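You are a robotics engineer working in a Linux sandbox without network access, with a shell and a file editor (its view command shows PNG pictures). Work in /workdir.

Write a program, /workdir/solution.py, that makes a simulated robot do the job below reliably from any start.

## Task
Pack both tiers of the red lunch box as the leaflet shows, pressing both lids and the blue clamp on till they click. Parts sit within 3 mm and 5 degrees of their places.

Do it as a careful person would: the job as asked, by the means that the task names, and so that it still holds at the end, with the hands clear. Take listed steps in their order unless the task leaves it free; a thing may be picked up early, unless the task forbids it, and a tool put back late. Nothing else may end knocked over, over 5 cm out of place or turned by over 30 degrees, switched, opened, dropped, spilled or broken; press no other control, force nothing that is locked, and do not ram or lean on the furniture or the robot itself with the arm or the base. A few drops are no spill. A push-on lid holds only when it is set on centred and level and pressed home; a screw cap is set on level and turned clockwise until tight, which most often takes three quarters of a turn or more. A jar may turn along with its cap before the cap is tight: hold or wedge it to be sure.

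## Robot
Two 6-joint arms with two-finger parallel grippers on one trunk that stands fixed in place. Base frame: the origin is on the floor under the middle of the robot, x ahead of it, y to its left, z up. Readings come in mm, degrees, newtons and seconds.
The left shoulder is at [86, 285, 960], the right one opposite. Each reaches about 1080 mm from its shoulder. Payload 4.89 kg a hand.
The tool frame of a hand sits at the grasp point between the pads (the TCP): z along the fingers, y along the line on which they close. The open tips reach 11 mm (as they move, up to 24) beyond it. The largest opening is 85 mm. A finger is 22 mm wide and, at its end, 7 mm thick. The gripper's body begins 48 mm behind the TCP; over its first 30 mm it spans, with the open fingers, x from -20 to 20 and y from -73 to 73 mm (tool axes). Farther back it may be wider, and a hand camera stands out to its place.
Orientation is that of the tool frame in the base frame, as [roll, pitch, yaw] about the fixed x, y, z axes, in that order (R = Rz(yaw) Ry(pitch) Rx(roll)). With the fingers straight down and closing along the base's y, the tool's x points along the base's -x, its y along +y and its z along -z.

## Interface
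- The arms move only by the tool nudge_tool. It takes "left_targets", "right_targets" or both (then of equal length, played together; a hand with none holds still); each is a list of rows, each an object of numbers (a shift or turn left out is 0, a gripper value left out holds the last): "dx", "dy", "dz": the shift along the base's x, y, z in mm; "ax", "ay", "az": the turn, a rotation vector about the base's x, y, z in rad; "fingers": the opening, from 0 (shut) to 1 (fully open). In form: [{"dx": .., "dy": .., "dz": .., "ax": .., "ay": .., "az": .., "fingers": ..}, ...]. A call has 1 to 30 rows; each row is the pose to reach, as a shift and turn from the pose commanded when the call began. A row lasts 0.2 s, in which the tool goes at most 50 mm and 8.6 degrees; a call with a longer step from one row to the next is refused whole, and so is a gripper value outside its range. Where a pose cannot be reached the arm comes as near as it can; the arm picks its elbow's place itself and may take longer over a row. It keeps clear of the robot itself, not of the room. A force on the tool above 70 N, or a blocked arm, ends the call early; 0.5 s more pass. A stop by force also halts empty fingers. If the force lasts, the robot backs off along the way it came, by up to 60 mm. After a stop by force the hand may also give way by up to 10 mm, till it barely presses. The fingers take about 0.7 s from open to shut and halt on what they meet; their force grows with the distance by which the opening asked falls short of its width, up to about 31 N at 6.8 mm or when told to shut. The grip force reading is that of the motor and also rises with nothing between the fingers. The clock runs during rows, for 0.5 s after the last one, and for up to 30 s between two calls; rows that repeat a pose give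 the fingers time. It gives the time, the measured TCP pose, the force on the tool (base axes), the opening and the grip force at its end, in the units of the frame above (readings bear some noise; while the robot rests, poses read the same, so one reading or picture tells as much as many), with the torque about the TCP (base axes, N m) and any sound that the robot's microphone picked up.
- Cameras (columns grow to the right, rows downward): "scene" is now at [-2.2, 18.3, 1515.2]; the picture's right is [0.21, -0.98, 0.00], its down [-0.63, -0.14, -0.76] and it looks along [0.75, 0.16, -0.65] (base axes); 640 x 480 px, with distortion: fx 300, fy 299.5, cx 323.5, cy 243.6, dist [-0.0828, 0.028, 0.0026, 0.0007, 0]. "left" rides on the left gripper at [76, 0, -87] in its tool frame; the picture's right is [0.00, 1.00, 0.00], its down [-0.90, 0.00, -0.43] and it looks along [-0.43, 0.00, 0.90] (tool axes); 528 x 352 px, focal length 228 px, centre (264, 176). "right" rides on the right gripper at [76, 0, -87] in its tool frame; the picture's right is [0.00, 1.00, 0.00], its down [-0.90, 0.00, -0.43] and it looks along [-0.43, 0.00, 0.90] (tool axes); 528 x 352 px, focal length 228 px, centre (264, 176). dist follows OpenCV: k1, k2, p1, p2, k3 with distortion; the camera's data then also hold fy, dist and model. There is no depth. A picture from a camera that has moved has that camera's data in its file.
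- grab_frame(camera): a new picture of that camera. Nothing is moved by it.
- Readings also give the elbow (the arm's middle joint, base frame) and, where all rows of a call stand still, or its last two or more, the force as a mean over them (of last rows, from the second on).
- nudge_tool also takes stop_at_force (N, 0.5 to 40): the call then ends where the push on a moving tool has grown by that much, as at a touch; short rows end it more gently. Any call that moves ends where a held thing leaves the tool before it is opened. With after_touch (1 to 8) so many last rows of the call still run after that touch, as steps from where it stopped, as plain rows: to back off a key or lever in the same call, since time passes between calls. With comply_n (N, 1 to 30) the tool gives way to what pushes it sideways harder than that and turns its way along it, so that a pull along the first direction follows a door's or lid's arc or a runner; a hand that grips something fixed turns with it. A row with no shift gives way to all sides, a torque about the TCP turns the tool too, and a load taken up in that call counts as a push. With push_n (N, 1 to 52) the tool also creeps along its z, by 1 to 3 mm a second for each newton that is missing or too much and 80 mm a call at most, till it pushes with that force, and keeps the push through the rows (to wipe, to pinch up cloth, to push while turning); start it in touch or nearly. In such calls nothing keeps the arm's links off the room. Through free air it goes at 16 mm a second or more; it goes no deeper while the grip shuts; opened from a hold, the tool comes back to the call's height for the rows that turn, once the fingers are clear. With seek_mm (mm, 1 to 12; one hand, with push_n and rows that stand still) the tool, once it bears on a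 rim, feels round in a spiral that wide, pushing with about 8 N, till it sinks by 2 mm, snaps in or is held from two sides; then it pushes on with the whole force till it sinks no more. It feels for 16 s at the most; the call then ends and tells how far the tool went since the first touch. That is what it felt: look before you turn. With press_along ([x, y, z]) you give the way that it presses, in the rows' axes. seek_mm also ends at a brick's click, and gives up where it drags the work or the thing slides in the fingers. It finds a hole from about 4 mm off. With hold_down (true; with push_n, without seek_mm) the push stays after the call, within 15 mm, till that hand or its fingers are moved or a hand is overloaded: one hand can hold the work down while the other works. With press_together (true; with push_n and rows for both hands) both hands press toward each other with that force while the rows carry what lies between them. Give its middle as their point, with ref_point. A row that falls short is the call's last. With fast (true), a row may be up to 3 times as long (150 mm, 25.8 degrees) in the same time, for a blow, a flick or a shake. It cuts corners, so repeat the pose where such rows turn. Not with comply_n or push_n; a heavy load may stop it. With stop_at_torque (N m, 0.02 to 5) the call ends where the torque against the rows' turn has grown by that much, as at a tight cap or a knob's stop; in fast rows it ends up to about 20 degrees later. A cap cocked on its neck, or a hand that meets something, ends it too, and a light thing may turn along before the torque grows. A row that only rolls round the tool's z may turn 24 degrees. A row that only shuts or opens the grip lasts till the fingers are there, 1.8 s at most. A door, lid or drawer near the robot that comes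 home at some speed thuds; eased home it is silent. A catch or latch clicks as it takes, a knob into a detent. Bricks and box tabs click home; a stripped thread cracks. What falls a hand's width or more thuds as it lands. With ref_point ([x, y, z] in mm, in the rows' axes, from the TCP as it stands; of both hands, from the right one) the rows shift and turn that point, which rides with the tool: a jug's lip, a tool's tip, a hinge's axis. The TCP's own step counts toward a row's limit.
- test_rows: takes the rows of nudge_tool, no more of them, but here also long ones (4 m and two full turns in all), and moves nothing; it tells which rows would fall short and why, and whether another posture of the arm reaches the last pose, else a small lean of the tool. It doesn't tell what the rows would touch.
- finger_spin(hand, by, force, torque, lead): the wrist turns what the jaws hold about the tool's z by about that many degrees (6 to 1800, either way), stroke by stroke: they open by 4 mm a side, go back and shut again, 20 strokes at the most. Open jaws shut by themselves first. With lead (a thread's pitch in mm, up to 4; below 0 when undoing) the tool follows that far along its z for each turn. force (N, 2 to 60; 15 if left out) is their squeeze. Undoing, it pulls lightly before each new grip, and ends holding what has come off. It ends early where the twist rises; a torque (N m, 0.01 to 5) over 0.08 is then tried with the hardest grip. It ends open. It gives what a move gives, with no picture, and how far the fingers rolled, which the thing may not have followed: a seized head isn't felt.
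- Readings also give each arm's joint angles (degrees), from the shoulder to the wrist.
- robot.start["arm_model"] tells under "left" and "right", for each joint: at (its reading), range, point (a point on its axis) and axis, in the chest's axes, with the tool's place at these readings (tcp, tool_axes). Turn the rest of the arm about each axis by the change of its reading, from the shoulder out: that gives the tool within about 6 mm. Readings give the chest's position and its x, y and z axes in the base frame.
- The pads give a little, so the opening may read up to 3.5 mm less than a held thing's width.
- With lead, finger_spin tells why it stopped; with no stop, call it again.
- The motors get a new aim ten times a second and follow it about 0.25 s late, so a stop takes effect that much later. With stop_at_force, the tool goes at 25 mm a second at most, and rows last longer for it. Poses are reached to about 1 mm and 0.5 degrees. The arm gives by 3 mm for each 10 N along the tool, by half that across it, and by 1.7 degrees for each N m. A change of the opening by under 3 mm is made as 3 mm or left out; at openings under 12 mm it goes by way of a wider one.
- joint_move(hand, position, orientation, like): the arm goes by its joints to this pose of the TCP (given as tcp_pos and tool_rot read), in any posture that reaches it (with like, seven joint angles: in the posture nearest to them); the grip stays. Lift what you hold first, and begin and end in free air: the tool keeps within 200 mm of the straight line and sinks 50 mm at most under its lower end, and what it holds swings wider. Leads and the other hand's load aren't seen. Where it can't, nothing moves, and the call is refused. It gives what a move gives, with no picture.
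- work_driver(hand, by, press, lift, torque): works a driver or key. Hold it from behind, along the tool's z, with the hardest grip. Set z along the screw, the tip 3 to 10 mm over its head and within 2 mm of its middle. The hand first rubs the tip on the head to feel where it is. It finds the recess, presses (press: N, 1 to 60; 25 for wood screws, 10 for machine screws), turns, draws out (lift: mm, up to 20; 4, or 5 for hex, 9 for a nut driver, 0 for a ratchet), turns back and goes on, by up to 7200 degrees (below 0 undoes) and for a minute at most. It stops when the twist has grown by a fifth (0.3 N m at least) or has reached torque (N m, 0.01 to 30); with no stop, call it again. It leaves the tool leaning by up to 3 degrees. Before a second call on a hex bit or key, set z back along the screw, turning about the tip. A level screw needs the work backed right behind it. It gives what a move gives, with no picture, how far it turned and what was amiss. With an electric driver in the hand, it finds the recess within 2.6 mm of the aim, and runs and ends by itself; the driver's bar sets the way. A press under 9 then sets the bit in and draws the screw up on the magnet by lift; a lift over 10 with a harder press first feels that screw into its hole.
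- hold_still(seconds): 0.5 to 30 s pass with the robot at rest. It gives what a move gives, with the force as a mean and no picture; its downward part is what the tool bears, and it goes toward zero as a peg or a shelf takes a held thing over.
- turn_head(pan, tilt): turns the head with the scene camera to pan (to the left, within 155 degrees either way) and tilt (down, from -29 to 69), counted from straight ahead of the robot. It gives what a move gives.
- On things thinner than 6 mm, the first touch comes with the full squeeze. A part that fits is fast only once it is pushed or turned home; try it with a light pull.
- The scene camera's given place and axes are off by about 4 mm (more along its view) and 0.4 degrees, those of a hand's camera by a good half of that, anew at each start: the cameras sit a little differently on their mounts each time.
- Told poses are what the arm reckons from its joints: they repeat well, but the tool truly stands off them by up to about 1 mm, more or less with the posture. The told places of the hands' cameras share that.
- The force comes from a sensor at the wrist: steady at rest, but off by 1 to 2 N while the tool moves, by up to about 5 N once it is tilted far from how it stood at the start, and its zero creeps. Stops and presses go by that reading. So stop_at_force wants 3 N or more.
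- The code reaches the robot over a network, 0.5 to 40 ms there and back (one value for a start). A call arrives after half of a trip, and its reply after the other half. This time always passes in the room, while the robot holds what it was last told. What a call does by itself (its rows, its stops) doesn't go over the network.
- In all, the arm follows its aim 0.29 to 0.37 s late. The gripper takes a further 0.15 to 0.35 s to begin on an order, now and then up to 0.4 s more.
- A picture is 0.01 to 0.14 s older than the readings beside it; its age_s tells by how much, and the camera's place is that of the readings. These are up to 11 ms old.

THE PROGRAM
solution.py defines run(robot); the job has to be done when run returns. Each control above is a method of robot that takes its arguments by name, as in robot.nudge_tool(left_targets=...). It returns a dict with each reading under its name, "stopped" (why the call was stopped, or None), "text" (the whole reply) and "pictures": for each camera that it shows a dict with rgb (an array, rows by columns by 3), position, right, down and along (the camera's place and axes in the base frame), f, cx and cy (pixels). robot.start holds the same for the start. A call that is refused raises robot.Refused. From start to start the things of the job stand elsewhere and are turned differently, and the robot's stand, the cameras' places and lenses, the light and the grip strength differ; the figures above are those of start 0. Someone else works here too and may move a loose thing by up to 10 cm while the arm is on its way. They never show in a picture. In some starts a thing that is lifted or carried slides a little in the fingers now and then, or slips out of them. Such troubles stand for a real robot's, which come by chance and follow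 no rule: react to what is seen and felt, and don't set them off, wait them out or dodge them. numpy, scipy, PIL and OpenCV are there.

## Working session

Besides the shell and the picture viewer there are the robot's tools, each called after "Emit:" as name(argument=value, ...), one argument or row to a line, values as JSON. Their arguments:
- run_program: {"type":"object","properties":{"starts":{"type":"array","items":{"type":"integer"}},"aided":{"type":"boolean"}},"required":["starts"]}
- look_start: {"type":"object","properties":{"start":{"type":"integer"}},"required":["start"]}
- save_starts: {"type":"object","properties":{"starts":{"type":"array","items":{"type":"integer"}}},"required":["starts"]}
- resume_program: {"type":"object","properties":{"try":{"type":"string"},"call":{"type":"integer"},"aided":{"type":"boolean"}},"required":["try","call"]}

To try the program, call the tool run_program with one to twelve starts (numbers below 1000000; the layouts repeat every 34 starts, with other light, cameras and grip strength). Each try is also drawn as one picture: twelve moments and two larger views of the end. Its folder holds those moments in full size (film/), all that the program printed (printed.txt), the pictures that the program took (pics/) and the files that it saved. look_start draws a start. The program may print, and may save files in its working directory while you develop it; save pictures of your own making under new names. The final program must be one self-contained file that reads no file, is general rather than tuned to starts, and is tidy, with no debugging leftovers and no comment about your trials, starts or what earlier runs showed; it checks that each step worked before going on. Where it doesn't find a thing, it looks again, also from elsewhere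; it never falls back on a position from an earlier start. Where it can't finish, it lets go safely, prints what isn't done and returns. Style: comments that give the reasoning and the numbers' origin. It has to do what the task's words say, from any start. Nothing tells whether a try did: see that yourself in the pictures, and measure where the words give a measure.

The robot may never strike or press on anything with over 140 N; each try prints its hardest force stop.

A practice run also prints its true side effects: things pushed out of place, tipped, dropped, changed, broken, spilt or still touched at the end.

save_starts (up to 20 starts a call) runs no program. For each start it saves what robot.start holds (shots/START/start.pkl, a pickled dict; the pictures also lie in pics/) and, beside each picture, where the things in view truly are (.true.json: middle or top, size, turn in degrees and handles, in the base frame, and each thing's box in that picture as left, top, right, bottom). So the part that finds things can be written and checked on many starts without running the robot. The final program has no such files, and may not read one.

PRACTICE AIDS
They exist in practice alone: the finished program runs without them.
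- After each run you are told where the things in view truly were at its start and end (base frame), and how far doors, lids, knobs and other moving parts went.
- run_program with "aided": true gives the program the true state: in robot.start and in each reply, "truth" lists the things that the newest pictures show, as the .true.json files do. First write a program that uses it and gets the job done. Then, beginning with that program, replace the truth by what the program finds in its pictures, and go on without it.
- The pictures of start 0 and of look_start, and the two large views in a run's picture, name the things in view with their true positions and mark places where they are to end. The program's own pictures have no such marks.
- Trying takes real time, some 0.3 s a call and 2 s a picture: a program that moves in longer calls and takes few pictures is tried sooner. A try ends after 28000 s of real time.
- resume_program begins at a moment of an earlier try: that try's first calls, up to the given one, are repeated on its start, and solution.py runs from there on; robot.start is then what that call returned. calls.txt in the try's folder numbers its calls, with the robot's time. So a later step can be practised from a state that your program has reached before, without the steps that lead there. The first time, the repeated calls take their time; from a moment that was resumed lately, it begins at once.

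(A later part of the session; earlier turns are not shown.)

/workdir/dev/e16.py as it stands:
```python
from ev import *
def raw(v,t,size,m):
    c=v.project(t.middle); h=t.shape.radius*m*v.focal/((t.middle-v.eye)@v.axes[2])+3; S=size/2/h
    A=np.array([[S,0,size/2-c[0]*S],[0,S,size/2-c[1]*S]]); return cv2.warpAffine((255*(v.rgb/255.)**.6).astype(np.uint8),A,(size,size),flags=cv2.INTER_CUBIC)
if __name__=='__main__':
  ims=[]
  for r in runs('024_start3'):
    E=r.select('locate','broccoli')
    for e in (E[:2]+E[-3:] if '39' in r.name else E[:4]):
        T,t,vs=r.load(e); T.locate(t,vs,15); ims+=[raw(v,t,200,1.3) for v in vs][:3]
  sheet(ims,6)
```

```bash
cd /workdir; cat src/d_table.py
```

```text
# -------------------------------------------------------- what is on the table

CELL = 4.0              # of the maps of the table
MAP = block(np.arange(460, 1100, CELL), np.arange(-800, 840, CELL), [0]).reshape(160, -1, 3)
STOCK = ((BOX, 1), (LID, 1), (TIER, 1), (INNER_LID, 1), (CLAMP, 1), (DIVIDER, 1), (SALAD, 1), (STEW, 1),
         (OMELETTE, 2), (TOAST, 2), (ROLL, 3), (TOMATO, 2), (SAUSAGE, 2), (BROCCOLI, 2))
FOUND = 0.3             # the least support of a thing that is really there
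SURE = 0.5              # food that is fitted rightly in close views mostly has more
TOPPLED = 62            # the tilt of a floret that lies on its side
FLORET_RESTS = np.array([np.eye(3), turn(X * 180)] + [turn(Z * a) @ turn(X * TOPPLED) for a in range(0, 360, 10)])
# What the edges leave open: a roll is nearly round, and toast may be fitted to its neighbour's edge.
SESAME_TRIALS = {shape: np.array([pose(axes=turn(X * a) @ turn(Z * b)) @ pose(shift)
                                  for a in range(0, 360, step) for b in (0, 180) for shift in shifts])
                 for shape, step, shifts in ((ROLL, 2, [0 * X]),
                                             (TOAST, 90, block(np.arange(-2, 2.1), np.arange(-6, 6.1, 0.75), [0])))}
OUTLINED = 0.42         # the same for the weakest support of a big part


def orientations(shape, fallen):
    """The ways in which such a part may lie, coarsely; symmetric ones only once."""
    if shape in (TOMATO, BROCCOLI):
        return [np.eye(3)]
    if shape.form == 'round':
        return [np.eye(3)] + [turn(Z * a) @ turn(X * b) for a in range(0, 360, 20) for b in (15, 30, 50, 99)]
    if shape.form == 'long':
        rolls = [0] if shape is SAUSAGE else range(0, 180, 15)
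        leans = [turn(Y * b) @ turn(X * c) for b in (-30, -15, 0, 15, 30) for c in rolls] + [turn(Y * 90)]
        return [turn(Z * a) @ lean for a in range(0, 180, 12) for lean in leans]
    leans = [np.eye(3)]
    if fallen:
        leans += [turn(axis * b) for axis in (X, Y) for b in (-25, -12, 12, 25)]
        leans += [turn(axis * b) for axis in (X, Y) for b in (-90, 90)] + [turn(X * 180)]
    return [turn(Z * a) @ lean for a in range(0, 180, 6) for lean in leans]


def twins(shape, place):
    """The poses in which the part lies just the same."""
    return [place @ pose(axes=turn(Z * a)) for a in range(0, 360, 15 if shape.form == 'round' else 180)]


def mismatch(shape, a, b):
    """The angle between two orientations, leaving aside what looks the same."""
    if shape.form == 'round':
        return angle(a[:3, 2], b[:3, 2])
    if shape is SAUSAGE:
        return 90 - abs(90 - angle(a[:3, 0], b[:3, 0]))
    agreement = (a[:3, :3] * b[:3, :3]).sum(0)
    flips = np.array([(1, 1, 1), (-1, -1, 1), (1, -1, -1), (-1, 1, -1)])[:4 if shape.form == 'long' else 2]
    return float(np.degrees(np.arccos(np.clip(((flips @ agreement).max() - 1) / 2, -1, 1))))


def squared(axes):
    """The nearest orientation with one of the part's own axes upright."""
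    k = np.argmax(np.abs(axes[2]))
    return turn_onto(axes[:, k] * np.sign(axes[2, k]), Z) @ axes


def intrusion(thing, others):
    """How deep food in this pose would cut into what is packed."""
    points, depths = moved(thing.pose, np.vstack([thing.shape.sparse[:, :3] * share for share in (1, 0.5)])), [0]
    for other in others:
        if other.packed and 'flat' not in (thing.shape.form, other.shape.form):
            planes = other.shape.planes[0]
            depths.append(-(moved(inverse(other.pose), points) @ planes[:, :3].T + planes[:, 3]).max(1).min())
    return max(depths)


class Table:
    """The table and all things on it, as learned from pictures."""

    def __init__(self):
        self.edge = None        # points along the table's edge
        self.inside = None      # map: distance from that edge
        self.board = None
        self.things = []

    def of(self, shape):
        return [thing for thing in self.things if thing.shape is shape]

    def without(self, *things):
        return [thing for thing in self.things if thing not in things]

    def ground(self, points):
        """The height of the table or the board under the points."""
        return TABLE + 2 * BOARD.half[2] * (self.board.covers(points) if self.board else 0 * points[..., 0])

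    def floor(self, thing, points):
        """The height at which the thing would rest at these points.  A small one may
        have fallen into any of the box's parts, a big one onto the box."""
        if thing.packed or thing.shape is BOARD:
            return thing.level + 0 * points[..., 0]
        level, small = self.ground(points), thing.shape.radius < 60
        for other in self.things:
            if other.shape in FLOORS and (small or other.packed):
                height = FLOORS[other.shape] - other.shape.half[2] if small else other.shape.half[2]
                level = np.maximum(level, (other.middle[2] + height) * other.covers(points))
        return level

    def room(self, things):
        """A map of the distance to these things, the board's edge and the table's."""
        taken = ((self.inside == 0) | (self.board.covers(MAP, 2) & ~self.board.covers(MAP, -2))).astype(np.uint8)
        for thing in things:
            cells = ((thing.corners() - MAP[0, 0])[:, 1::-1] / CELL).round().astype(np.int32)
            cv2.fillConvexPoly(taken, cv2.convexHull(cells), 1)
        return ndimage.distance_transform_edt(1 - taken) * CELL

    def space(self, thing, place, ignored=()):
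        """The space around a thing when it is in this pose."""
        others = self.without(thing, *ignored)
        there = Thing(thing.shape, place)
        rim = max([other.corners()[:, 2].max() for other in others
                   if other.shape.form == 'flat' and other.shape is not LEAFLET and other.covers(there.middle)] + [TABLE])
        return Space(self, others, there.corners()[:, 2].min(), rim)

    # ---- searching

    def evidence(self, view, shape, others):
        """Per pixel, how much it looks like the shape and whether it counts at all:
        known things of a similar colour say nothing about what is behind them."""
        value = view.colour(shape.colour)
        alike = {shape.colour}.union(*[group for group in LOOK_ALIKES if shape.colour in group])
        label = np.full_like(value, 2)
        view.paint(label, self.edge, 0)
        for other in sorted(others, key=lambda thing: thing.corners()[:, 2].min()):
            known = other.shape is LEAFLET or other.shape.colour in alike or shape is BOARD
            for points in other.shape.outline:
                if other.shape in FLOORS:       # nor do its walls; only its opening shows anything
                    view.paint(label, moved(other.pose, points), 2)
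                    points = points[points[:, 2] == points[:, 2].max()]
                view.paint(label, moved(other.pose, points), 2 if known else int(other.shape is BOARD))
        label = cv2.dilate(label, disc(3))
        if shape is TOAST:
            value = np.where(label == 1, np.maximum(view.colour('crust'), value // 4), value)
        weight = view.free * (label < 2)
        return np.dstack([value / np.float32(255) * weight, weight]).astype(np.float32)

    @staticmethod
    def votes(points, views, images):
        """The share of views in which each point has the colour; near views count more."""
        total = 0
        for view, image in zip(views, images):
            nearness = 300 ** 2 / ((points - view.eye) ** 2).sum(-1, keepdims=True)
            total = total + view.read(image, view.project(points)) * nearness
        return total[..., 0] / (total[..., 1] + 0.15)

    def candidates(self, thing, views, images, radius):
        """Spots around the thing where there is a patch of its colour and size."""
        shape = thing.shape
        apart = np.linalg.norm(MAP[..., :2] - thing.middle[:2], axis=2)
        allowed = (self.inside > 0) & (apart < radius + shape.radius)
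        points = MAP[allowed]
        points[:, 2] = self.floor(thing, points) + np.percentile(shape.skin[:, 2], 70) + shape.half[2]
        votes = np.zeros(allowed.shape)
        votes[allowed] = self.votes(points, views, images)
        size = np.sqrt(shape.half[0] * shape.half[1]) / CELL
        inner, outer = (ndimage.gaussian_filter(votes, k * size) / (ndimage.gaussian_filter(1.0 * allowed, k * size) + 0.01)
                        for k in (0.5, 1.3))
        votes = inner - outer
        peaks = (votes == ndimage.maximum_filter(votes, int(2.2 * shape.half[:2].mean() / CELL) | 1))
        peaks &= (votes > max(0.02, 0.3 * votes.max())) & allowed
        spots = MAP[peaks][np.argsort(-votes[peaks])]
        spots[:, 2] = self.floor(thing, spots) + shape.half[2]
        return spots

    def rough_poses(self, shape, views, images, spot, fallen):
        """The poses near a spot that best keep the shape within its colour in all views."""
        cell = float(np.clip(shape.radius / 22, 1.5, 4))
        span = np.array([1.3 * shape.radius + 12] * 2 + [shape.radius + 12 if fallen else shape.half[2] + 16])
        count = (2 * span / cell).astype(int)
        grid = self.votes(np.indices(count).transpose(1, 2, 3, 0) * cell + spot - span, views, images)
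        axes = np.array(orientations(shape, fallen))
        points = shape.sparse[:60 if len(axes) > 400 else 150, :3] @ axes.transpose(0, 2, 1)
        places = np.tile(spot, (len(axes), 1))
        steps = block((-1, 0, 1), (-1, 0, 1), (-1, 0, 1) if fallen else (0,))
        for stride in (4, 4, 2, 2, 1):
            trials = places[:, None] + steps * stride * cell
            cloud = trials[:, :, None] + points[:, None]
            floor = self.ground(cloud) if fallen else spot[2] - shape.half[2]
            sunk = (floor - cloud[..., 2]).max(-1)
            lift = np.maximum(sunk, 0) if fallen else sunk
            cloud[..., 2] += lift[..., None]
            trials[..., 2] += lift
            index = np.clip(((cloud - spot + span) / cell + 0.5).astype(int), 0, count - 1)
            merit = ndimage.gaussian_filter(grid, stride / 3)[index[..., 0], index[..., 1], index[..., 2]].mean(-1)
            places, merit = trials[np.arange(len(axes)), merit.argmax(1)], merit.max(1)
            keep = np.argsort(-merit)[:max(90, 2 * len(axes) // 3)]
            axes, points, places = axes[keep], points[keep], places[keep]
        poses = []
        for candidate in sorted(map(pose, places, axes), key=lambda place: -self.overlap(shape, place, views, images)):
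            if len(poses) < 5 and all(mismatch(shape, candidate, other) > 20 for other in poses):
                poses.append(candidate)
        return poses

    @staticmethod
    def overlap(shape, place, views, images):
        """The pixels of its colour that a shape would cover, less the other ones."""
        total = 0.0
        for view, image in zip(views, images):
            cover = np.zeros(image.shape[:2], np.uint8)
            for points in shape.outline:
                view.paint(cover, moved(place, points), 1)
            x, y, wide, high = cv2.boundingRect(cover)
            window = np.s_[y:y + high, x:x + wide]
            total += image[window][cover[window] > 0].sum(0) @ (2.5, -1)
        return total

    def settled(self, thing):
        """The nearest pose in which the thing lies flat on what is under it."""
        axes = np.eye(3) if thing.shape.form == 'round' else squared(thing.pose[:3, :3])
        if thing.shape is BROCCOLI:
            axes = FLORET_RESTS[np.argmax(FLORET_RESTS[:, :, 2] @ thing.pose[:3, 2])]
        elif thing.shape is ROLL and abs(axes[2, 0]) < 0.5:
            # It is round enough to stay turned about its length.
            rolled = heading((axes.T @ thing.pose[:3, :3])[1:, 1])
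            axes = axes @ turn(X * rolled * (abs(rolled) > 4.5))
        depth = (thing.shape.corners @ axes[2]).min()
        return pose(np.r_[thing.middle[:2], self.floor(thing, thing.middle) - depth], axes)

    def may_lean(self, thing, others):
        """Whether the thing is close enough to another, or to the board's edge, to lean on it."""
        cloud = thing.cloud()
        near = [other.cloud() for other in others if other is not self.board and not other.packed
                and length(other.middle - thing.middle) < other.shape.radius + thing.shape.radius + 3]
        return (any(cKDTree(points).query(cloud)[0].min() < 3 for points in near)
                or bool((self.board.covers(cloud, 3) & ~self.board.covers(cloud, -3)).any()))

    def refine(self, thing, views, others, starts):
        """Fits the thing from each of the poses and keeps the best.  Lying flat is
        likelier than leaning, and can be measured better, so it gets a bonus: a
        large one where there is nothing to lean on."""
        def attempt(start, prior, reaches, if_flat):
            thing.pose = start
            if prior is RESTING:
                thing.pose = self.settled(thing)
            fit([thing], views, [prior], others, reaches)
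            cloud = thing.cloud()
            sunk = ((thing.level if thing.packed else self.ground(cloud)) - cloud[:, 2]).max()
            score = support(thing, views, others) / (1 + max(intrusion(thing, others) - 2.5, 0) / 2)
            # Nothing here is thin enough to prop a part up by less than 3 mm.
            propped = np.abs(thing.corners() - moved(self.settled(thing), thing.shape.corners))[:, 2].max() > 3
            bonus = 1 if propped else if_flat * (1 if prior is not RESTING or self.may_lean(thing, others) else 1.3)
            if thing.shape in SESAME:
                bonus *= 1 + strewn(thing.shape, np.array(twins(thing.shape, thing.pose)), views, others).max() / 3
            return score * bonus / (1 + max(sunk - 1.5, 0) / 8), score, thing.pose

        def best(results):
            _, thing.score, thing.pose = max(results, key=lambda result: result[0])

        top = thing.pose[:3, 2]
        best([attempt(start, leeway(6, 12), (6, 4, 3, 2, 1.5), 1.08) for start in starts])
        reaches = (1.5, 1.5) if thing.shape is TOAST else (4, 3, 2, 1.5)
        best([attempt(start, prior, reaches, bonus) for start in self.right_side_up(thing, views, others, top)
              for prior, bonus in ((leeway(4, 8), 0.7), (RESTING, 1.08))])

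    def right_side_up(self, thing, views, others, top):
        """The outline does not tell which side of a food is its top.  These are its
        poses with z through the top; `top` is what was believed so far."""
        if thing.shape is TOMATO:
            return [pose(thing.middle)]
        if thing.shape is BROCCOLI:
            merit = crowned(thing, views, others, FLORET_RESTS[:, :, 2])
            return [pose(thing.middle, FLORET_RESTS[k]) for k in {0, np.argmax(merit)}]
        if thing.shape in SESAME:
            poses = np.vstack([start @ SESAME_TRIALS[thing.shape] for start in (thing.pose, self.settled(thing))])
            flat = np.cos(4 * np.arctan2(poses[:, 2, 1], poses[:, 2, 2]))
            aside = np.linalg.norm(poses[:, :3, 3] - thing.middle, axis=1)
            likely = 0.05 * flat + (0.25 if thing.packed else 0.07) * poses[:, :3, 2] @ top - aside / 60
            return [poses[np.argmax(strewn(thing.shape, poses, views, others) + likely)]]
        if thing.shape.form != 'long' and thing.shape is not DIVIDER:
            return [thing.pose]
        if thing.shape is SAUSAGE:
            return [pose(thing.middle, turn(Z * heading(thing.pose[:3, 0])) @ turn(Y * (angle(thing.pose[:3, 0], Z) - 90)))]
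        sides = [thing.pose @ pose(axes=turn(X * a)) for a in (0, 90, 180, 270)]
        # Top and bottom look alike; one that tumbled points away from where it came from.
        likely = top + Z + 0.3 * unit(thing.middle - (self.board.middle if thing.origin is None else thing.origin))
        return [max(sides[k::2], key=lambda side: side[:3, 2] @ likely) for k in range(1 + (thing.shape is OMELETTE))]

    def search(self, like, views, others, count=1, radius=1e4, fallen=False):
        """Up to `count` things like this one within a radius of it, the surest first."""
        shape, found = like.shape, []
        images = [self.evidence(view, shape, others) for view in views]
        for spot in self.candidates(like, views, images, radius)[:count + 2]:
            best = sorted((k for k, view in enumerate(views) if view.read(view.free, view.project(spot)) > 0),
                          key=lambda k: length(views[k].eye - spot))[:6]
            if not best:
                continue
            close = [views[k] for k in best]
            starts = self.rough_poses(shape, close, [images[k] for k in best], spot, fallen or shape.form != 'flat')
            thing = copy.copy(like)
            self.refine(thing, close, others, starts + [pose(spot, like.pose[:3, :3])])
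            found.append(thing)
            if sum(thing.score > 0.6 for thing in found) >= count:
                break
        kept = []
        for thing in sorted(found, key=lambda thing: -thing.score):
            if thing.score > FOUND and all(length(thing.middle - other.middle) > 1.5 * shape.half.min() + 3
                                           for other in kept + others if other.shape.form == shape.form):
                kept.append(thing)
        return kept[:count]

    # ---- keeping track

    def shift(self, thing, place):
        """Notes a thing's new pose.  What is packed goes along with the box's parts."""
        motion = place @ inverse(thing.pose)
        for other in self.things:
            if other is thing or (other.packed and thing.packed and thing.shape in FLOORS):
                other.pose = motion @ other.pose

    def follow(self, base, views, *ignored):
        """Measures a part of the box again; returns whether it is still about where it was."""
        others, results = self.without(base, *ignored), []
        for shift in (0 * X, 10 * X, -10 * X, 10 * Y, -10 * Y, 35 * X, -35 * X):
            again = Thing(base.shape, base.pose @ pose(shift))
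            fit([again], views, [RESTING], others, (9, 6, 4, 3, 2, 1.5))
            score = weakest_support(again, views, others)
            results.append((score - 0.14 * (length(again.middle - base.middle) > 3), again.pose))
            if score > 0.62:
                break
        base.score, place = max(results, key=lambda result: result[0])
        if base.score > OUTLINED:
            self.shift(base, place)
        return base.score > OUTLINED

    def locate(self, thing, views, radius):
        """Finds a thing again within a radius of where it was; returns whether it did."""
        others, again = self.without(thing), copy.copy(thing)
        shifts = (0 * X, 4 * X, -4 * X, 4 * Y, -4 * Y) if thing.packed else (0 * X,)
        self.refine(again, views, others, [thing.pose @ pose(shift) for shift in shifts])
        again.score += 0.02
        found = self.search(thing, views, others, 1, radius, fallen=again.score < 0.45)
        best = max([again] + found, key=lambda other: other.score)
        if best.score < SURE and thing.shape.form == 'long' and len(views) < 5:
            best = max(best, self.comb(best if best.score > FOUND else thing, views, others), key=lambda other: other.score)
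        if best.score > FOUND:
            thing.score = best.score
            self.shift(thing, max(twins(thing.shape, best.pose), key=lambda twin: twin[:3, 0] @ thing.pose[:3, 0]))
        return best.score > FOUND

    def comb(self, like, views, others):
        """Tries many poses around a thing by their edges alone.  Colour can mislead: toast
        has that of the board, and rice in the shade that of the table."""
        trials = []
        for shift, yaw in itertools.product([0 * X] + [turn(Z * a) @ X * 9 for a in range(0, 360, 60)], range(0, 180, 20)):
            trial = copy.copy(like)
            trial.pose = pose(like.middle + shift, turn(Z * yaw))
            trial.pose = self.settled(trial)
            fit([trial], views, [RESTING], others, (8, 5, 3, 2))
            trials.append((support(trial, views, others), trial.pose))
        self.refine(trial, views, others, [place for _, place in sorted(trials, key=lambda result: -result[0])[:3]])
        return trial

    def notice(self, views, subject):
        """Checks that the other things in view are still where they were."""
        if subject.packed and subject.shape is not BOX:
            self.follow(max((thing for thing in self.without(subject) if thing.packed and thing.shape in FLOORS),
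                            key=lambda thing: thing.middle[2]), views)
        for thing in self.without(subject)[2:]:
            others = self.without(thing)
            if not thing.packed and in_view(thing, views, others) and support(thing, views, others) < 0.15:
                self.locate(thing, views, 120)

    # ---- the first survey

    def patch(self, colour, views, height, allowed):
        """The largest patch of a colour on a level plane, as a rectangle on the map."""
        images = [np.dstack([view.colour(colour) / 255 * view.free, view.free]).astype(np.float32) for view in views]
        mask = (self.votes(MAP + Z * height, views, images) > 0.55) & allowed
        labels, count = ndimage.label(ndimage.binary_opening(ndimage.binary_fill_holes(mask), disc(15)))
        if not count:
            raise Trouble(f'nothing of the colour "{colour}" is in view')
        return labels == 1 + np.argmax(np.bincount(labels.ravel())[1:])

    def find_furniture(self, views):
        """Finds the table's edges, the board and the leaflet."""
        top = np.zeros(MAP.shape[:2], np.uint8)
        bare = np.argwhere(self.patch('table', views, TABLE, True))
        cv2.fillConvexPoly(top, cv2.convexHull(bare[:, ::-1].astype(np.int32)), 1)
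        self.inside = ndimage.distance_transform_edt(np.pad(top, 1))[1:-1, 1:-1] * CELL
        self.edge = MAP[self.inside == CELL] + Z * TABLE

        wood = MAP[self.patch('wood', views, TABLE + 12, self.inside > 8)]
        middle, _, yaw = cv2.minAreaRect(wood[:, :2].astype(np.float32))
        self.board = self.best_resting(BOARD, views, [pose((*middle, TABLE + 6), turn(Z * (yaw + a)))
                                                      for a in (0, 90)])

        # The leaflet stands at the back and faces the robot: try all places there.
        white = [np.dstack([(view.colour('white') / 255 - view.colour('table') / 255) * view.free, view.free])
                 .astype(np.float32) for view in views]
        sheet = block(np.linspace(-200, 200, 17), [0], (-143, -135, -156, -164)) @ turn(X * 30)
        signs = np.tile((1, 1, -1, -1), 17)     # white above its lower edge, table below
        starts = [pose((x, y, TABLE + LEAFLET.half[2]), turn(Z * (yaw - 90)))
                  for x in range(980, 1200, 8) for y in range(-300, 301, 12) for yaw in (-8, -4, 0, 4, 8)]
        merit = self.votes(np.array([moved(start, sheet) for start in starts]), views, white) @ signs
        self.things = [self.board, self.best_resting(LEAFLET, views, [starts[np.argmax(merit)]])]

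    @staticmethod
    def best_resting(shape, views, starts):
        things = [Thing(shape, start) for start in starts]
        for thing in things:
            fit([thing], views, [RESTING], reaches=(12, 8, 5, 3, 2))
            thing.score = support(thing, views, [])
        return max(things, key=lambda thing: thing.score)

    def find_stock(self, views, stock=STOCK):
        """Looks for the parts that are still missing; returns the names of those not found."""
        missing = []
        for shape, count in stock:
            for fallen in (False, True) if shape.form == 'flat' else (True,):
                if len(self.of(shape)) < count:
                    self.things += self.search(Thing(shape, pose()), views, self.things,
                                               count - len(self.of(shape)), fallen=fallen)
            missing += [shape.name] * (count - len(self.of(shape)))
        return missing

    def face_box(self, views):
        """Turns the box's x toward the end that has the pale ribs for the divider."""
        box = self.of(BOX)[0]

        def paleness(place):
            points = moved(place, block((17.5, 34.2), (-46.5, 46.5), np.arange(-12, 13, 2)))
            colours = []
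            for view in views:
                pixels = view.project(points)
                seen = (view.read(view.free, pixels) > 0) & ~hidden(points, view.eye, self.things)
                colours.append(view.read(view.rgb, pixels[seen]))
            red, green, _ = np.vstack(colours).T
            return np.mean(green / np.maximum(red, 20))

        box.pose = max(twins(BOX, box.pose), key=paleness)

    def calibrate(self, all_views):
        """Finds each camera's mounting errors from all the things in its views together."""
        for camera in dict.fromkeys(view.camera for view in all_views):
            views = [view for view in all_views if view.camera is camera]
            things = [thing for thing in self.things if thing.shape is not LEAFLET
                      and sum(view.read(view.free, view.project(thing.middle)) for view in views) > 1]
            priors = []
            for thing in things:
                flat = self.settled(thing)
                resting = mismatch(thing.shape, flat, thing.pose) < 0.5
                thing.pose = flat if resting else thing.pose
                priors.append(RESTING if resting else leeway(4, 6))
            fit(things, views, priors, self.without(*things), (4, 3, 2, 1.5), camera)

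    def take_stock(self, views):
        """Finds everything.  The big parts first serve to calibrate the cameras,
        which the search for the small ones needs."""
        self.find_furniture(views)
        self.find_stock(views, STOCK[:4])
        self.calibrate(views)
        self.things = self.things[:2]
        missing = self.find_stock(views)
        self.calibrate(views)
        return missing


# The heights of the floors over the bottoms of these parts.
FLOORS = {BOX: 4.0, INNER_LID: 2.5, TIER: 8.7, LID: 9.7}
```

```bash
cd /workdir; cat src/a_geometry.py src/b_shapes.py
```

```text
"""Pack the two-tier lunch box as its leaflet shows.

The hand cameras survey the table and a 3-D model of every part is fitted to the
edges in their pictures.  Each part is then looked at closely, gripped, measured
again in the hand, set into its place and measured there.  A part that lies on its
side, or that no single arm can take to its place, is first set down upright on a
free spot.  Lengths are in mm, angles in degrees, forces in N; a pose is a 4 x 4
matrix in the base frame.
"""
import collections
import copy
import functools
import itertools

import cv2
import numpy as np
from numpy.linalg import inv as inverse
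from scipy import ndimage
from scipy.spatial import ConvexHull, cKDTree
from scipy.spatial.transform import Rotation

X, Y, Z = np.eye(3)
TABLE = 730.0       # the table's height; each arm's readings are tied to it by a touch


class Trouble(Exception):
    """Something that keeps the job from being finished."""


class Mishap(Exception):
    """Something that spoils one move; a fresh look and another try may mend it."""


# ------------------------------------------------------------------ geometry

def pose(place=(0, 0, 0), axes=np.eye(3)):
    matrix = np.eye(4)
    matrix[:3, :3], matrix[:3, 3] = axes, place
    return matrix


def turn(vector):
    """Rotation matrix of a rotation vector in degrees."""
    return cv2.Rodrigues(np.radians(np.asarray(vector, float)))[0]


def turn_vector(axes):
    return Rotation.from_matrix(axes).as_rotvec(degrees=True)


def moved(matrix, points):
    return points @ matrix[:3, :3].T + matrix[:3, 3]


def shifted(matrix, shift):
    return pose(matrix[:3, 3] + shift, matrix[:3, :3])


def unit(vector):
    return vector / np.maximum(np.linalg.norm(vector, axis=-1, keepdims=True), 1e-9)


def length(vector):
    return float(np.linalg.norm(vector))


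def angle(a, b):
    return float(np.degrees(np.arccos(np.clip(a @ b, -1, 1))))


def heading(vector):
    return float(np.degrees(np.arctan2(vector[1], vector[0])))


def turn_onto(a, b):
    """The shortest rotation that takes direction a to direction b."""
    axis = np.cross(a, b)
    if length(axis) < 1e-6:
        axis = np.cross(a, X if abs(a[0]) < 0.9 else Y)
    return turn(unit(axis) * angle(a, b))


def block(xs, ys, zs):
    return np.array(list(itertools.product(xs, ys, zs)), float)


def rounded(long, wide, radius, z, steps=4, x=0):
    """The corners of a level rectangle with rounded corners, anticlockwise."""
    points = []
    for k, (sx, sy) in enumerate(((1, 1), (-1, 1), (-1, -1), (1, -1))):
        for a in np.radians(np.linspace(90 * k, 90 * k + 90, steps)):
            points.append((x + sx * (long / 2 - radius) + radius * np.cos(a),
                           sy * (wide / 2 - radius) + radius * np.sin(a), z))
    return np.array(points)


def slab(long, wide, radius, low, high, x=0):
    return np.vstack([rounded(long, wide, radius, z, x=x) for z in (low, high)])


def lathed(profile, steps=20):
    """Points of a body of revolution about z; the profile lists (radius, z)."""
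    around = np.linspace(0, 2 * np.pi, steps, endpoint=False)
    return np.array([(r * np.cos(a), r * np.sin(a), z) for r, z in profile for a in around])


def wall(thick, low, high):
    """The 172 x 104 wall of a box part, as convex pieces."""
    rings = [rounded(172 - 2 * t, 104 - 2 * t, 12 - t, z, 3) for t in (0, thick) for z in (low, high)]
    return [np.array([ring[k] for ring in rings for k in (i - 1, i)]) for i in range(12)]


def edge_rows(a, b, normal, other, inner, spacing):
    """Samples of the edge a-b: place, direction, the two faces' normals, and
    whether it also shows when both faces are in view."""
    count = max(1, round(length(b - a) / spacing))
    places = a + np.outer((np.arange(count) + 0.5) / count, b - a)
    return np.hstack([places, np.tile(np.r_[unit(b - a), normal, other, inner], (count, 1))])


def hull_edges(points, spacing):
    hull = ConvexHull(points)
    rows = []
    for i, (face, neighbours) in enumerate(zip(hull.simplices, hull.neighbors)):
        for k, j in enumerate(neighbours):
            normal, other = hull.equations[[i, j], :3]
            bend = angle(normal, other)
            if j > i and bend > 1:
                rows.append(edge_rows(*points[np.delete(face, k)], normal, other, bend > 70, spacing))
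    return np.vstack(rows)


def loop_edges(loop, spacing, facing=None):
    """Samples of a line drawn on a surface that faces one way, or else outward."""
    rows = []
    for a, b in zip(loop, np.roll(loop, 1, 0)):
        normal = unit((a + b) / 2 - loop.mean(0)) if facing is None else facing
        rows.append(edge_rows(a, b, normal, normal, True, spacing))
    return np.vstack(rows)


def skin(points, spacing):
    """Points all over the hull of these points, each with its normal."""
    hull = ConvexHull(points)
    rows = []
    for face, plane in zip(hull.simplices, hull.equations):
        corners = points[face]
        n = int(np.linalg.norm(corners - np.roll(corners, 1, 0), axis=1).max() / spacing) + 1
        i, j = np.triu_indices(n + 1)
        places = np.c_[i, j - i, n - j] @ corners / n
        rows.append(np.hstack([places, np.tile(plane[:3], (len(places), 1))]))
    rows = np.vstack(rows)
    return rows[np.unique(np.floor(rows[:, :3] / spacing + 0.37), axis=0, return_index=True)[1]]


def hull_planes(points):
    return np.unique(ConvexHull(points).equations.round(3), axis=0)


# -------------------------------------------------------------------- shapes

class Shape:
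    """A rigid part: convex solids, and the edges that a camera can see of them.

    The solids are given standing on z = 0 with their length along x; the part's own
    frame sits in their middle.  `outline` replaces the solids where their edges
    would not be the visible ones, and `lines` adds loops as (points, facing).
    """

    def __init__(self, name, colour, solids, outline=None, lines=(), form='flat'):
        self.name, self.colour, self.form = name, colour, form
        corners = np.vstack(solids)
        self.half = np.ptp(corners, axis=0) / 2
        middle = Z * self.half[2]
        self.radius = np.linalg.norm(corners - middle, axis=1).max()
        self.corners = (corners - middle)[ConvexHull(corners).vertices]
        self.outline = [points - middle for points in outline or solids]
        self.planes = [hull_planes(points - middle) for points in solids]
        spacing = float(np.clip(self.radius / 20, 1.5, 6))
        self.edges = np.vstack([hull_edges(points, spacing) for points in self.outline]
                               + [loop_edges(loop - middle, spacing, facing) for loop, facing in lines])
        self.skin = np.vstack([skin(points - middle, 2 if self.radius < 150 else 5) for points in solids])
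        self.sparse = self.skin[np.random.default_rng(0).permutation(len(self.skin))[:150]]


def lying(points, height):
    """Lays a body that was built along z down along x, its axis at this height."""
    return points[:, ::-1] + Z * height


def cushion(size, radius):
    """A block with all edges rounded."""
    fan = unit(np.array([v for v in itertools.product((0, 1), repeat=3) if any(v)], float))
    octant = np.array(size) / 2 - radius + radius * fan
    return np.vstack([octant * signs for signs in block(*[(-1, 1)] * 3)]) + Z * size[2] / 2


def arc(radius, height, start):
    """The profile of a squashed ball, from this latitude up."""
    return [(radius * np.cos(a), height / 2 * (1 + np.sin(a))) for a in np.radians(np.arange(start, 83, 16.4))]


def roll_section(x, inset=0.0):
    """A section through a rice roll: a superellipse, 32.4 wide and 30.8 high with the grains."""
    around = np.linspace(0, 2 * np.pi, 24, endpoint=False)
    y, z = (np.sign(value) * np.abs(value) ** 0.76 for value in (np.cos(around), np.sin(around)))
    return np.c_[np.full(24, x), (16.2 - inset) * y, 15.4 + (15.4 - inset) * z]


def cup(name, colour):
    return Shape(name, colour, [lathed([(18.8, 0), (23, 27)], 24)],        # with its flutes
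                 outline=[lathed([(18.3, 0), (22.4, 27)], 24)], form='round')


# Sizes as measured with the hand cameras and by touch.
BOX = Shape('lunch box', 'red',
            wall(3, 0, 46) + [slab(166, 98, 9, 0, 4)]
            + [block((x - 2, x + 2), (52 * s, 55.5 * s), (10, 40)) for x in (-17, 17) for s in (-1, 1)],
            outline=[np.vstack([slab(172, 104, 12, 1.7, 46), rounded(169, 101, 10.5, 0)])],
            lines=[(rounded(166, 98, 9, 46), Z)])
DIVIDER = Shape('divider', 'green',
                [block((-46.2, 46.2), (-1.45, 1.45), (0, 34.2))]
                + [block((46.2 * s, 48.3 * s), (-6.9, 6.9), (0, 34.2)) for s in (-1, 1)])
INNER_LID = Shape('white lid', 'white',
                  wall(6.5, 7, 21) + [slab(165, 97, 8.5, 0, 2.5), block((-30, 30), (-3, 3), (2.5, 15))],
                  outline=[slab(172, 104, 12, 7, 21)], lines=[(rounded(159, 91, 5.5, 21), Z)])
TIER = Shape('upper tier', 'black', wall(3, 7, 46) + [slab(158, 90, 5, 0, 8.7)],
             outline=[slab(172, 104, 12, 7, 45.5)], lines=[(rounded(166, 98, 9, 45.5), Z)])
LID = Shape('red lid', 'red',
            [slab(172, 104, 12, 7, 9.7), slab(165, 97, 8.5, 0, 7)]
            + [slab(52, 26, 8, 9.7, 21.5, x) for x in (-42.5, 42.5)],
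            outline=[slab(172, 104, 12, 7, 9.7)])
CLAMP = Shape('clamp', 'blue',
              [block((-55.5, 55.5), (-14, 14), (92.5, 95)), block((-25, 25), (-4, 4), (95, 115))]
              + [block((53 * s, 55.5 * s), (-14, 14), (0, 92.5)) for s in (-1, 1)])
ROLL = Shape('rice roll', 'rice',
             [np.vstack([roll_section(s * x, inset) for s in (-1, 1) for x, inset in ((21, 0), (26, 3.9))])],
             lines=[(roll_section(x), None) for x in (-8.7, 8.7)], form='long')
TOAST = Shape('toast finger', 'toast', [block((-26, 26), (-11.4, 11.4), (0, 19.4))], form='long')
OMELETTE = Shape('omelette slice', 'yellow', [cushion((40.3, 20.3, 24.2), 5)], form='long')
SAUSAGE = Shape('sausage', 'sausage',
                [lying(lathed([(r, s * x) for r, x in ((8.8, 14.2), (7.6, 18), (4.8, 20.9), (1.5, 22))
                               for s in (-1, 1)], 16), 8.8)], form='long')
SALAD, STEW = cup('salad cup', 'salad'), cup('stew cup', 'orange')
TOMATO = Shape('tomato', 'tomato', [lathed(arc(11.9, 22, -82))], form='round')
BROCCOLI = Shape('broccoli', 'green', [lathed([(6.3, 0), (11, 9.7)] + arc(11.9, 24.4, 0))], form='round')
BOARD = Shape('board', 'wood', [slab(320, 310, 15, 0, 12)], outline=[slab(320, 310, 15, 11.8, 12)])
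# An A3 sheet that leans back by 30 degrees, toward +y.
LEAFLET = Shape('leaflet', 'white',
                [block((-210, 210), (0, 1), (-148.5, 148.5)) @ turn(X * 30) + Z * 129])

# All rolls are strewn with black sesame in the same pattern, and all toast with white.
SESAME = {shape: np.array([(x, y, shape.half[2]) for x, y in seeds]) for shape, seeds in (
    (ROLL, ((-19.6, -5.6), (-18.2, 5.8), (-16.2, -3.2), (-11.8, 3.2), (11.6, 4.4), (13, 1.8), (16.8, 2.6),
            (18, -5), (18.8, 4.6))),
    (TOAST, ((-22.8, -0.2), (-21, -8.2), (-20.6, 6.2), (-17.8, -1.6), (-14.2, 2), (-13.6, 6.6), (-12.6, -8.2),
             (-9.8, -1.2), (-9.2, 4.6), (-4.8, -2), (-2.2, 7.4), (0.6, 3), (2.4, -5.8), (6.2, 1.4), (8.6, -8.2),
             (12.6, -1), (13.2, -7), (15.4, 9), (16.4, -3), (18, 5.6), (21.6, -7.2), (22.2, 2.2))))}

# Ranges of hue, saturation and brightness, in a picture that is balanced on the
# grey table and scaled so that the table's brightness is 1.
COLOURS = {
    'table': ((-60, 300), (0, 0.13), (0.5, 1.35)),
    'white': ((-60, 300), (0, 0.2), (1.17, 9)),
    'black': ((-60, 300), (0, 0.45), (0, 0.42)),
    'red': ((-12, 10), (0.45, 1), (0.2, 9)),
    'tomato': ((-8, 10), (0.5, 1), (0.5, 9)),
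    'sausage': ((7.5, 19), (0.35, 0.78), (0.45, 9)),
    'orange': ((10, 31), (0.55, 1), (0.3, 9)),
    'wood': ((27, 44), (0.2, 0.62), (0.4, 9)),
    'yellow': ((38, 52), (0.56, 1), (0.5, 9)),
    'green': ((70, 160), (0.22, 1), (0.12, 9)),
    'blue': ((205, 245), (0.28, 1), (0.12, 9)),
}
# Colours that may be taken for one another.
LOOK_ALIKES = ({'red', 'tomato', 'sausage', 'orange'}, {'orange', 'toast', 'yellow', 'salad'},
               {'green', 'salad'}, {'white', 'black', 'rice'}, {'rice', 'salad'})


class Thing:
    """One thing on the table: a shape and where it is believed to be."""

    def __init__(self, shape, place):
        self.shape, self.pose = shape, place
        self.score = 0.0     # how well the pictures bear the pose out, 0 to 1
        self.packed = shape is BOX      # whether it goes along with the box
        self.level = TABLE              # the height of its bottom, if it is packed
        self.origin = None              # where it was last picked up
        self.mishaps = 0                # how often moving it went wrong

    @property
    def middle(self):
        return self.pose[:3, 3]

    @property
    def tilt(self):
        return angle(self.pose[:3, 2], Z)

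    def corners(self):
        return moved(self.pose, self.shape.corners)

    def cloud(self):
        return moved(self.pose, self.shape.skin[:, :3])

    def covers(self, points, margin=0):
        """Which points lie over its rectangular footprint."""
        local = moved(inverse(self.pose), points)
        return (np.abs(local[..., :2]) < self.shape.half[:2] + margin).all(-1)


# ------------------------------------------------------------------- gripper

def tip_reach(opening):
    """How far the tips reach beyond the TCP: they swing on links of 57.5 mm."""
    return np.sqrt(57.5 ** 2 - (opening / 2 - 5.7) ** 2) - 33


def hand_blocks(opening):
    """The hand as blocks (x0, x1, y0, y1, z0, z1) in the tool frame, mirrored in y.
    The outline was measured from the other hand's camera."""
    gap, tip = opening / 2, tip_reach(opening)
    return np.array([
        (-11, 11, gap, gap + 7, tip - 38, tip),                   # pad
        (-7.5, 7.5, gap + 7, gap + 13.5, tip - 38, tip - 6.5),    # its backing
        (-15, 15, gap, gap + 15.5, tip - 47, tip - 38),           # knuckle
        (-14, 14, gap, gap + 24, tip - 47, tip - 42),
        (-18, 18, gap, gap + 35, tip - 62, tip - 45),             # outer link
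        (-20, 20, 0, max(gap + 42, 66), -105, tip - 60),
        (-20, 20, 0, 40, -105, -48),                              # palm
        (-39, 39, 0, 42, -200, -98),                              # body
        (-58, -30, 0, 18, -130, -83),                             # housing
        (30, 94, 0, 16, -130, -78),                               # camera on its stalk
        (-62, 62, 0, 62, -305, -180)])                            # wrist
```

```bash
cd /workdir/dev; cat e36.py; python lg.py 033_start112 405 470 | cut -c1-220 | head -60
```

```text
from e16 import *
ims=[]
for r in runs('031_start104','031_start106','031_start109','031_start118'):
    for e in r.select('load','toast finger'):
        T,t,vs=r.load(e); tr=true(e,t); v=vs[0]
        loc=inverse(v.tool)@t.pose
        print(r.name[9:],e['call'],'hold',loc[:3,3].round(1),'true in tool',tr and (moved(inverse(v.tool),np.array(tr['centre'],float)).round(1),tr['tilt']), 'lean',round(angle(v.tool[:3,2],-Z)))
        ims.append(crop(v,t,T.things,200,1.3))
sheet(ims[:12],6)
== 033_start112
[409] follow lunch box s0.71 moved [-0. 0.4 0. ] 0.10 err [ 0.3 -0.9 -0. ] yaw -0.3 tilt 0/0
[409] locate toast finger r15 True at [775.5 150.1 743.7] s0.69 moved 1.2 err [-0.5 -0.9 -0.3] yaw -0.4 tilt 0/0 ses 1.22
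[409] check toast finger ok [-0.6 -0.6 0. ] turn 0.1 TRUE [-0.6 -0.2 -0. ] tilt 0
[414] locate white lid r15 True at [651.4 581.9 740.5] s0.71 moved 4.8 (no truth) 
[414] MOVE white lid left -> place c0.0 g0.0 w6 lean 0>0 tilt 0>0
[421] close w6.0 True 6.0/23.8 
[430] in hand s0.50 shift [-0.2 -0.5 -0.2] turn [-0. 0.4 -0. ] opening 6.0 (no truth)
[430] follow lunch box s0.72 moved [ 0.6 -0.2 0. ] -0.21 err [ 0.9 -1.1 -0. ] yaw -0.5 tilt 0/0
[442] feel at [-0.5 0.1 0. ] above 4.2 lever [-69.7 -6.2] F 3.5 -> [ 0.7 0.2 -0.2]
[454] feel at [0.6 0.5 0. ] above 3.9 lever [-63.1 -24. ] F 3.4 -> [ 2. -0.5 0.1]
[466] feel at [ 1.8 -0.4 -0.3] above 4.0 lever [-81.3 7.6] F 3.8 -> [ 0.2 0.4 -1. ]
```

```bash
cd /workdir/dev; cat hooks.py | head -230
```

```text
# ======================= development hooks (not part of the final program)
import pickle, time, traceback
np.set_printoptions(suppress=True, precision=1, linewidth=200)
_NAME = {'lunch box': BOX, 'box divider': DIVIDER, 'side dish tier': TIER, 'rice roll': ROLL, 'sesame toast finger': TOAST, 'salad cup': SALAD, 'stew cup': STEW, 'omelette slice': OMELETTE, 'small sausage': SAUSAGE, 'cherry tomato': TOMATO, 'broccoli floret': BROCCOLI}
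_S = dict(truth=[], calls=0, pics=0, t=0, events=[], job=None, seen={}, verbose=False, last=None)


class _Robot:
    def __init__(self, robot):
        self._r = robot; self.start = robot.start; self.Refused = robot.Refused

    def __getattr__(self, name):
        f = getattr(self._r, name)

        def call(**kw):
            rep = f(**kw); _S['calls'] += 1; _S['last'] = rep
            if name == 'grab_frame':
                _S['pics'] += 1; _S['truth'] = rep.get('truth') or []
            _S['t'] = rep.get('time_s', _S['t'])
            if rep.get('heard') or (rep.get('stopped') and 'as much as was asked' not in rep['stopped']):
                log('   !', rep.get('heard'), (rep.get('stopped') or '')[:200])
            return rep
        return call


def log(*a):
    with open('log.txt', 'a') as f:
        _print(f"[{_S['calls']}]", *a, file=f)


import builtins
_print = builtins.print


def print(*a):
    log('>>', *a)


def _true(thing):
    c = [t for t in _S['truth'] if _NAME.get(t['name']) is thing.shape]
    return min(c, key=lambda t: length(thing.middle - t['centre'])) if c else None


def _err(thing):
    t = _true(thing)
    if not t:
        return '(no truth)'
    sh = thing.shape
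    y = t['yaw'] + (90 if sh in (ROLL, TOAST, DIVIDER) else 0)
    dy = (heading(thing.pose[:3, 0]) - y + 90) % 180 - 90 if sh.form != 'round' else 0
    return f"err {thing.middle - t['centre']} yaw {dy:.1f} tilt {thing.tilt:.0f}/{t['tilt']}"


def _event(kind, thing, views, **more):
    job = _S['job']
    _S['events'].append(dict(kind=kind, call=_S['calls'], subject=job.table.things.index(thing) if thing in job.table.things else None,
        things=[(t.shape.name, t.pose, t.packed) for t in job.table.things], levels=[t.level for t in job.table.things], truth=_S['truth'],
        views=[(v.number, v.side, v.tool, v.opening) for v in views], **more))


def _wrap(cls, name):
    def deco(g):
        f = getattr(cls, name)
        static = isinstance(cls.__dict__[name], staticmethod)
        h = lambda *a, **k: g(f, *a, **k)
        setattr(cls, name, staticmethod(h) if static else h)
    return deco


@_wrap(Arm, 'look')
def _(f, arm):
    v = f(arm); v.number, v.side, v.opening = _S['calls'], arm.side, arm.opening
    _S['view'] = v
    return v


@_wrap(Job, 'take_stock')
def _(f, job):
    _S['job'] = job; f(job)
    log('stock', ' '.join(f'{t.shape.name[:3]}{t.score:.2f}' for t in job.table.things), 'bias', [round(a.bias, 2) for a in job.arms], [a.camera.error for a in job.arms])


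@_wrap(Table, 'locate')
def _(f, table, thing, views, radius):
    _event('locate', thing, views, radius=radius); before = thing.pose
    r = f(table, thing, views, radius)
    s = ''
    if thing.shape in (ROLL, TOAST):
        s = f'ses {strewn(thing.shape, np.array(twins(thing.shape, thing.pose)), views, table.without(thing)).max():.2f}'
    log(f'  locate {thing.shape.name} r{radius} {r} at {thing.middle} s{thing.score:.2f} moved {length(thing.middle - before[:3, 3]):.1f}', _err(thing), s)
    return r


@_wrap(Table, 'follow')
def _(f, table, base, views, *ignored):
    _event('follow', base, views); before = base.pose
    r = f(table, base, views, *ignored)
    log(f'  follow {base.shape.name} s{base.score:.2f} moved {base.middle - before[:3, 3]} {heading(base.pose[:3, 0]) - heading(before[:3, 0]):.2f}', _err(base))
    return r


@_wrap(Job, 'carry')
def _(f, job, thing, move, place=None):
    if move:
        a, b = move.start @ move.grip.tool, move.goal @ move.grip.tool
        log(f'MOVE {thing.shape.name} {move.arm.side} -> {"place" if place else move.goal[:3, 3]} c{move.cost:.1f} g{move.grip.cost:.1f} w{move.grip.width:.0f} lean {angle(a[:3, 2], -Z):.0f}>{angle(b[:3, 2], -Z):.0f} tilt {thing.tilt:.0f}>{angle(move.goal[:3, 2], Z):.0f}')
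    return f(job, thing, move, place)


@_wrap(Job, 'measure_load')
def _(f, job, arm):
    before, thing = arm.hold, arm.load
    try:
        return f(job, arm)
    finally:
        now = thing.pose; thing.pose = arm.tool @ before; _event('load', thing, [_S['view']]); thing.pose = now
        thing.shape.form == 'flat' and log(f'  in hand s{thing.score:.2f} shift {arm.hold[:3, 3] - before[:3, 3]} turn {turn_vector(arm.hold[:3, :3] @ before[:3, :3].T)} opening {arm.opening}', _err(thing))


@_wrap(Fitting, 'next_offset')
def _(f, fitting, offset, above, lever):
    r = f(fitting, offset, above, lever)
    log(f'  feel at {np.round(offset, 2)} above {above:.1f} lever {lever} F {_S["F"]:.1f} -> {r}')
    return r


@_wrap(Job, 'feel')
def _(f, arm, free):
    r = f(arm, free); _S['F'] = arm.force[2] - free[0][2]
    return r


@_wrap(Job, 'press_home')
def _(f, arm, tool):
    out = []; go = arm.go; _S['F'] = 0
    def logged(*a, **k):
        r = go(*a, **k); out.append(f'{arm.tool[2, 3] - tool[2, 3]:.1f}/{arm.force[2]:.0f}N/{length(arm.torque[:2]) / 1000:.1f}'); return r
    arm.go = logged; z = arm.tool[2, 3] - tool[2, 3]
    try:
        r = f(arm, tool)
    finally:
        del arm.go
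    log(f'  press from {z:.1f}: {r}', ' '.join(out))
    return r


@_wrap(Arm, 'close_on')
def _(f, arm, grip):
    out = []; sense = arm.sense
    def logged(*a):
        r = sense(*a); out.append(f'{arm.opening}/{r[2]:.1f}'); return r
    arm.sense = logged
    try:
        r = f(arm, grip)
    finally:
        del arm.sense
    log(f'  close w{grip.width:.1f} {r} {arm.opening}/{arm.squeeze}', ' '.join(out))
    return r


@_wrap(Arm, 'go')
def _(f, arm, target, *a, **k):
    r = f(arm, target, *a, **k)
    if r and arm.tool[2, 3] - target[2, 3] > 2 and (not arm.load or arm.load.shape.form != 'flat'):
        log(f'  stop {arm.tool[2, 3] - target[2, 3]:.1f} above; F {arm.tool[:3, :3].T @ arm.force} T {arm.tool[:3, :3].T @ arm.torque}')
    return r


@_wrap(Job, 'let_go')
def _(f, job, arm, opening, lift):
    log(f'  let go at bottom {arm.load.corners()[:, 2].min() - TABLE if arm.load else 0:.1f} F {arm.force} opening {arm.opening}>{opening:.1f}')
    f(job, arm, opening, lift)


@_wrap(Job, 'misplaced')
def _(f, job, place, allowed):
    r = f(job, place, allowed); thing = place.thing; base = job.base_of(place); goal = place.pose(base)
    t, b = _true(thing), _true(base); s = ''
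    if t and b:
        a = min((b['yaw'], b['yaw'] + 180), key=lambda a: -turn(Z * a)[:, 0] @ base.pose[:3, 0])
        s = f"TRUE {turn(Z * -a) @ (np.array(t['centre']) - b['centre']) * (1, 1, 0) - place.local[:3, 3]} tilt {t['tilt']}"
    if thing.packed and (r or not place.done):
        log(f'  check {thing.shape.name} {"OFF" if r else "ok"} {base.pose[:3, :3].T @ (thing.middle - goal[:3, 3])} turn {mismatch(thing.shape, thing.pose, goal):.1f}', s)
    return r


_run = run


def run(robot):
    t0 = time.time()
    import os; log('cwd', os.getcwd())
    try:
        _run(_Robot(robot))
    except Exception:
        print(traceback.format_exc().strip())
    job = _S['job']
    if job:
        pickle.dump(dict(events=_S['events'], inside=job.table.inside, edge=job.table.edge,
                         cameras={a.side: a.camera.__dict__ for a in job.arms}), open('events.pkl', 'wb'))
    _print(open('log.txt').read().splitlines()[-1][:200])
    log('END', _S['t'], 'pics', _S['pics'], 'real', round(time.time() - t0), 'cpu', round(time.process_time()))


@_wrap(Job, 'correct')
def _(f, job, arm, step):
    log(f'  correct by {step[:3, 3]} {heading(step[:3, 0]):.1f}')
    return f(job, arm, step)
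```

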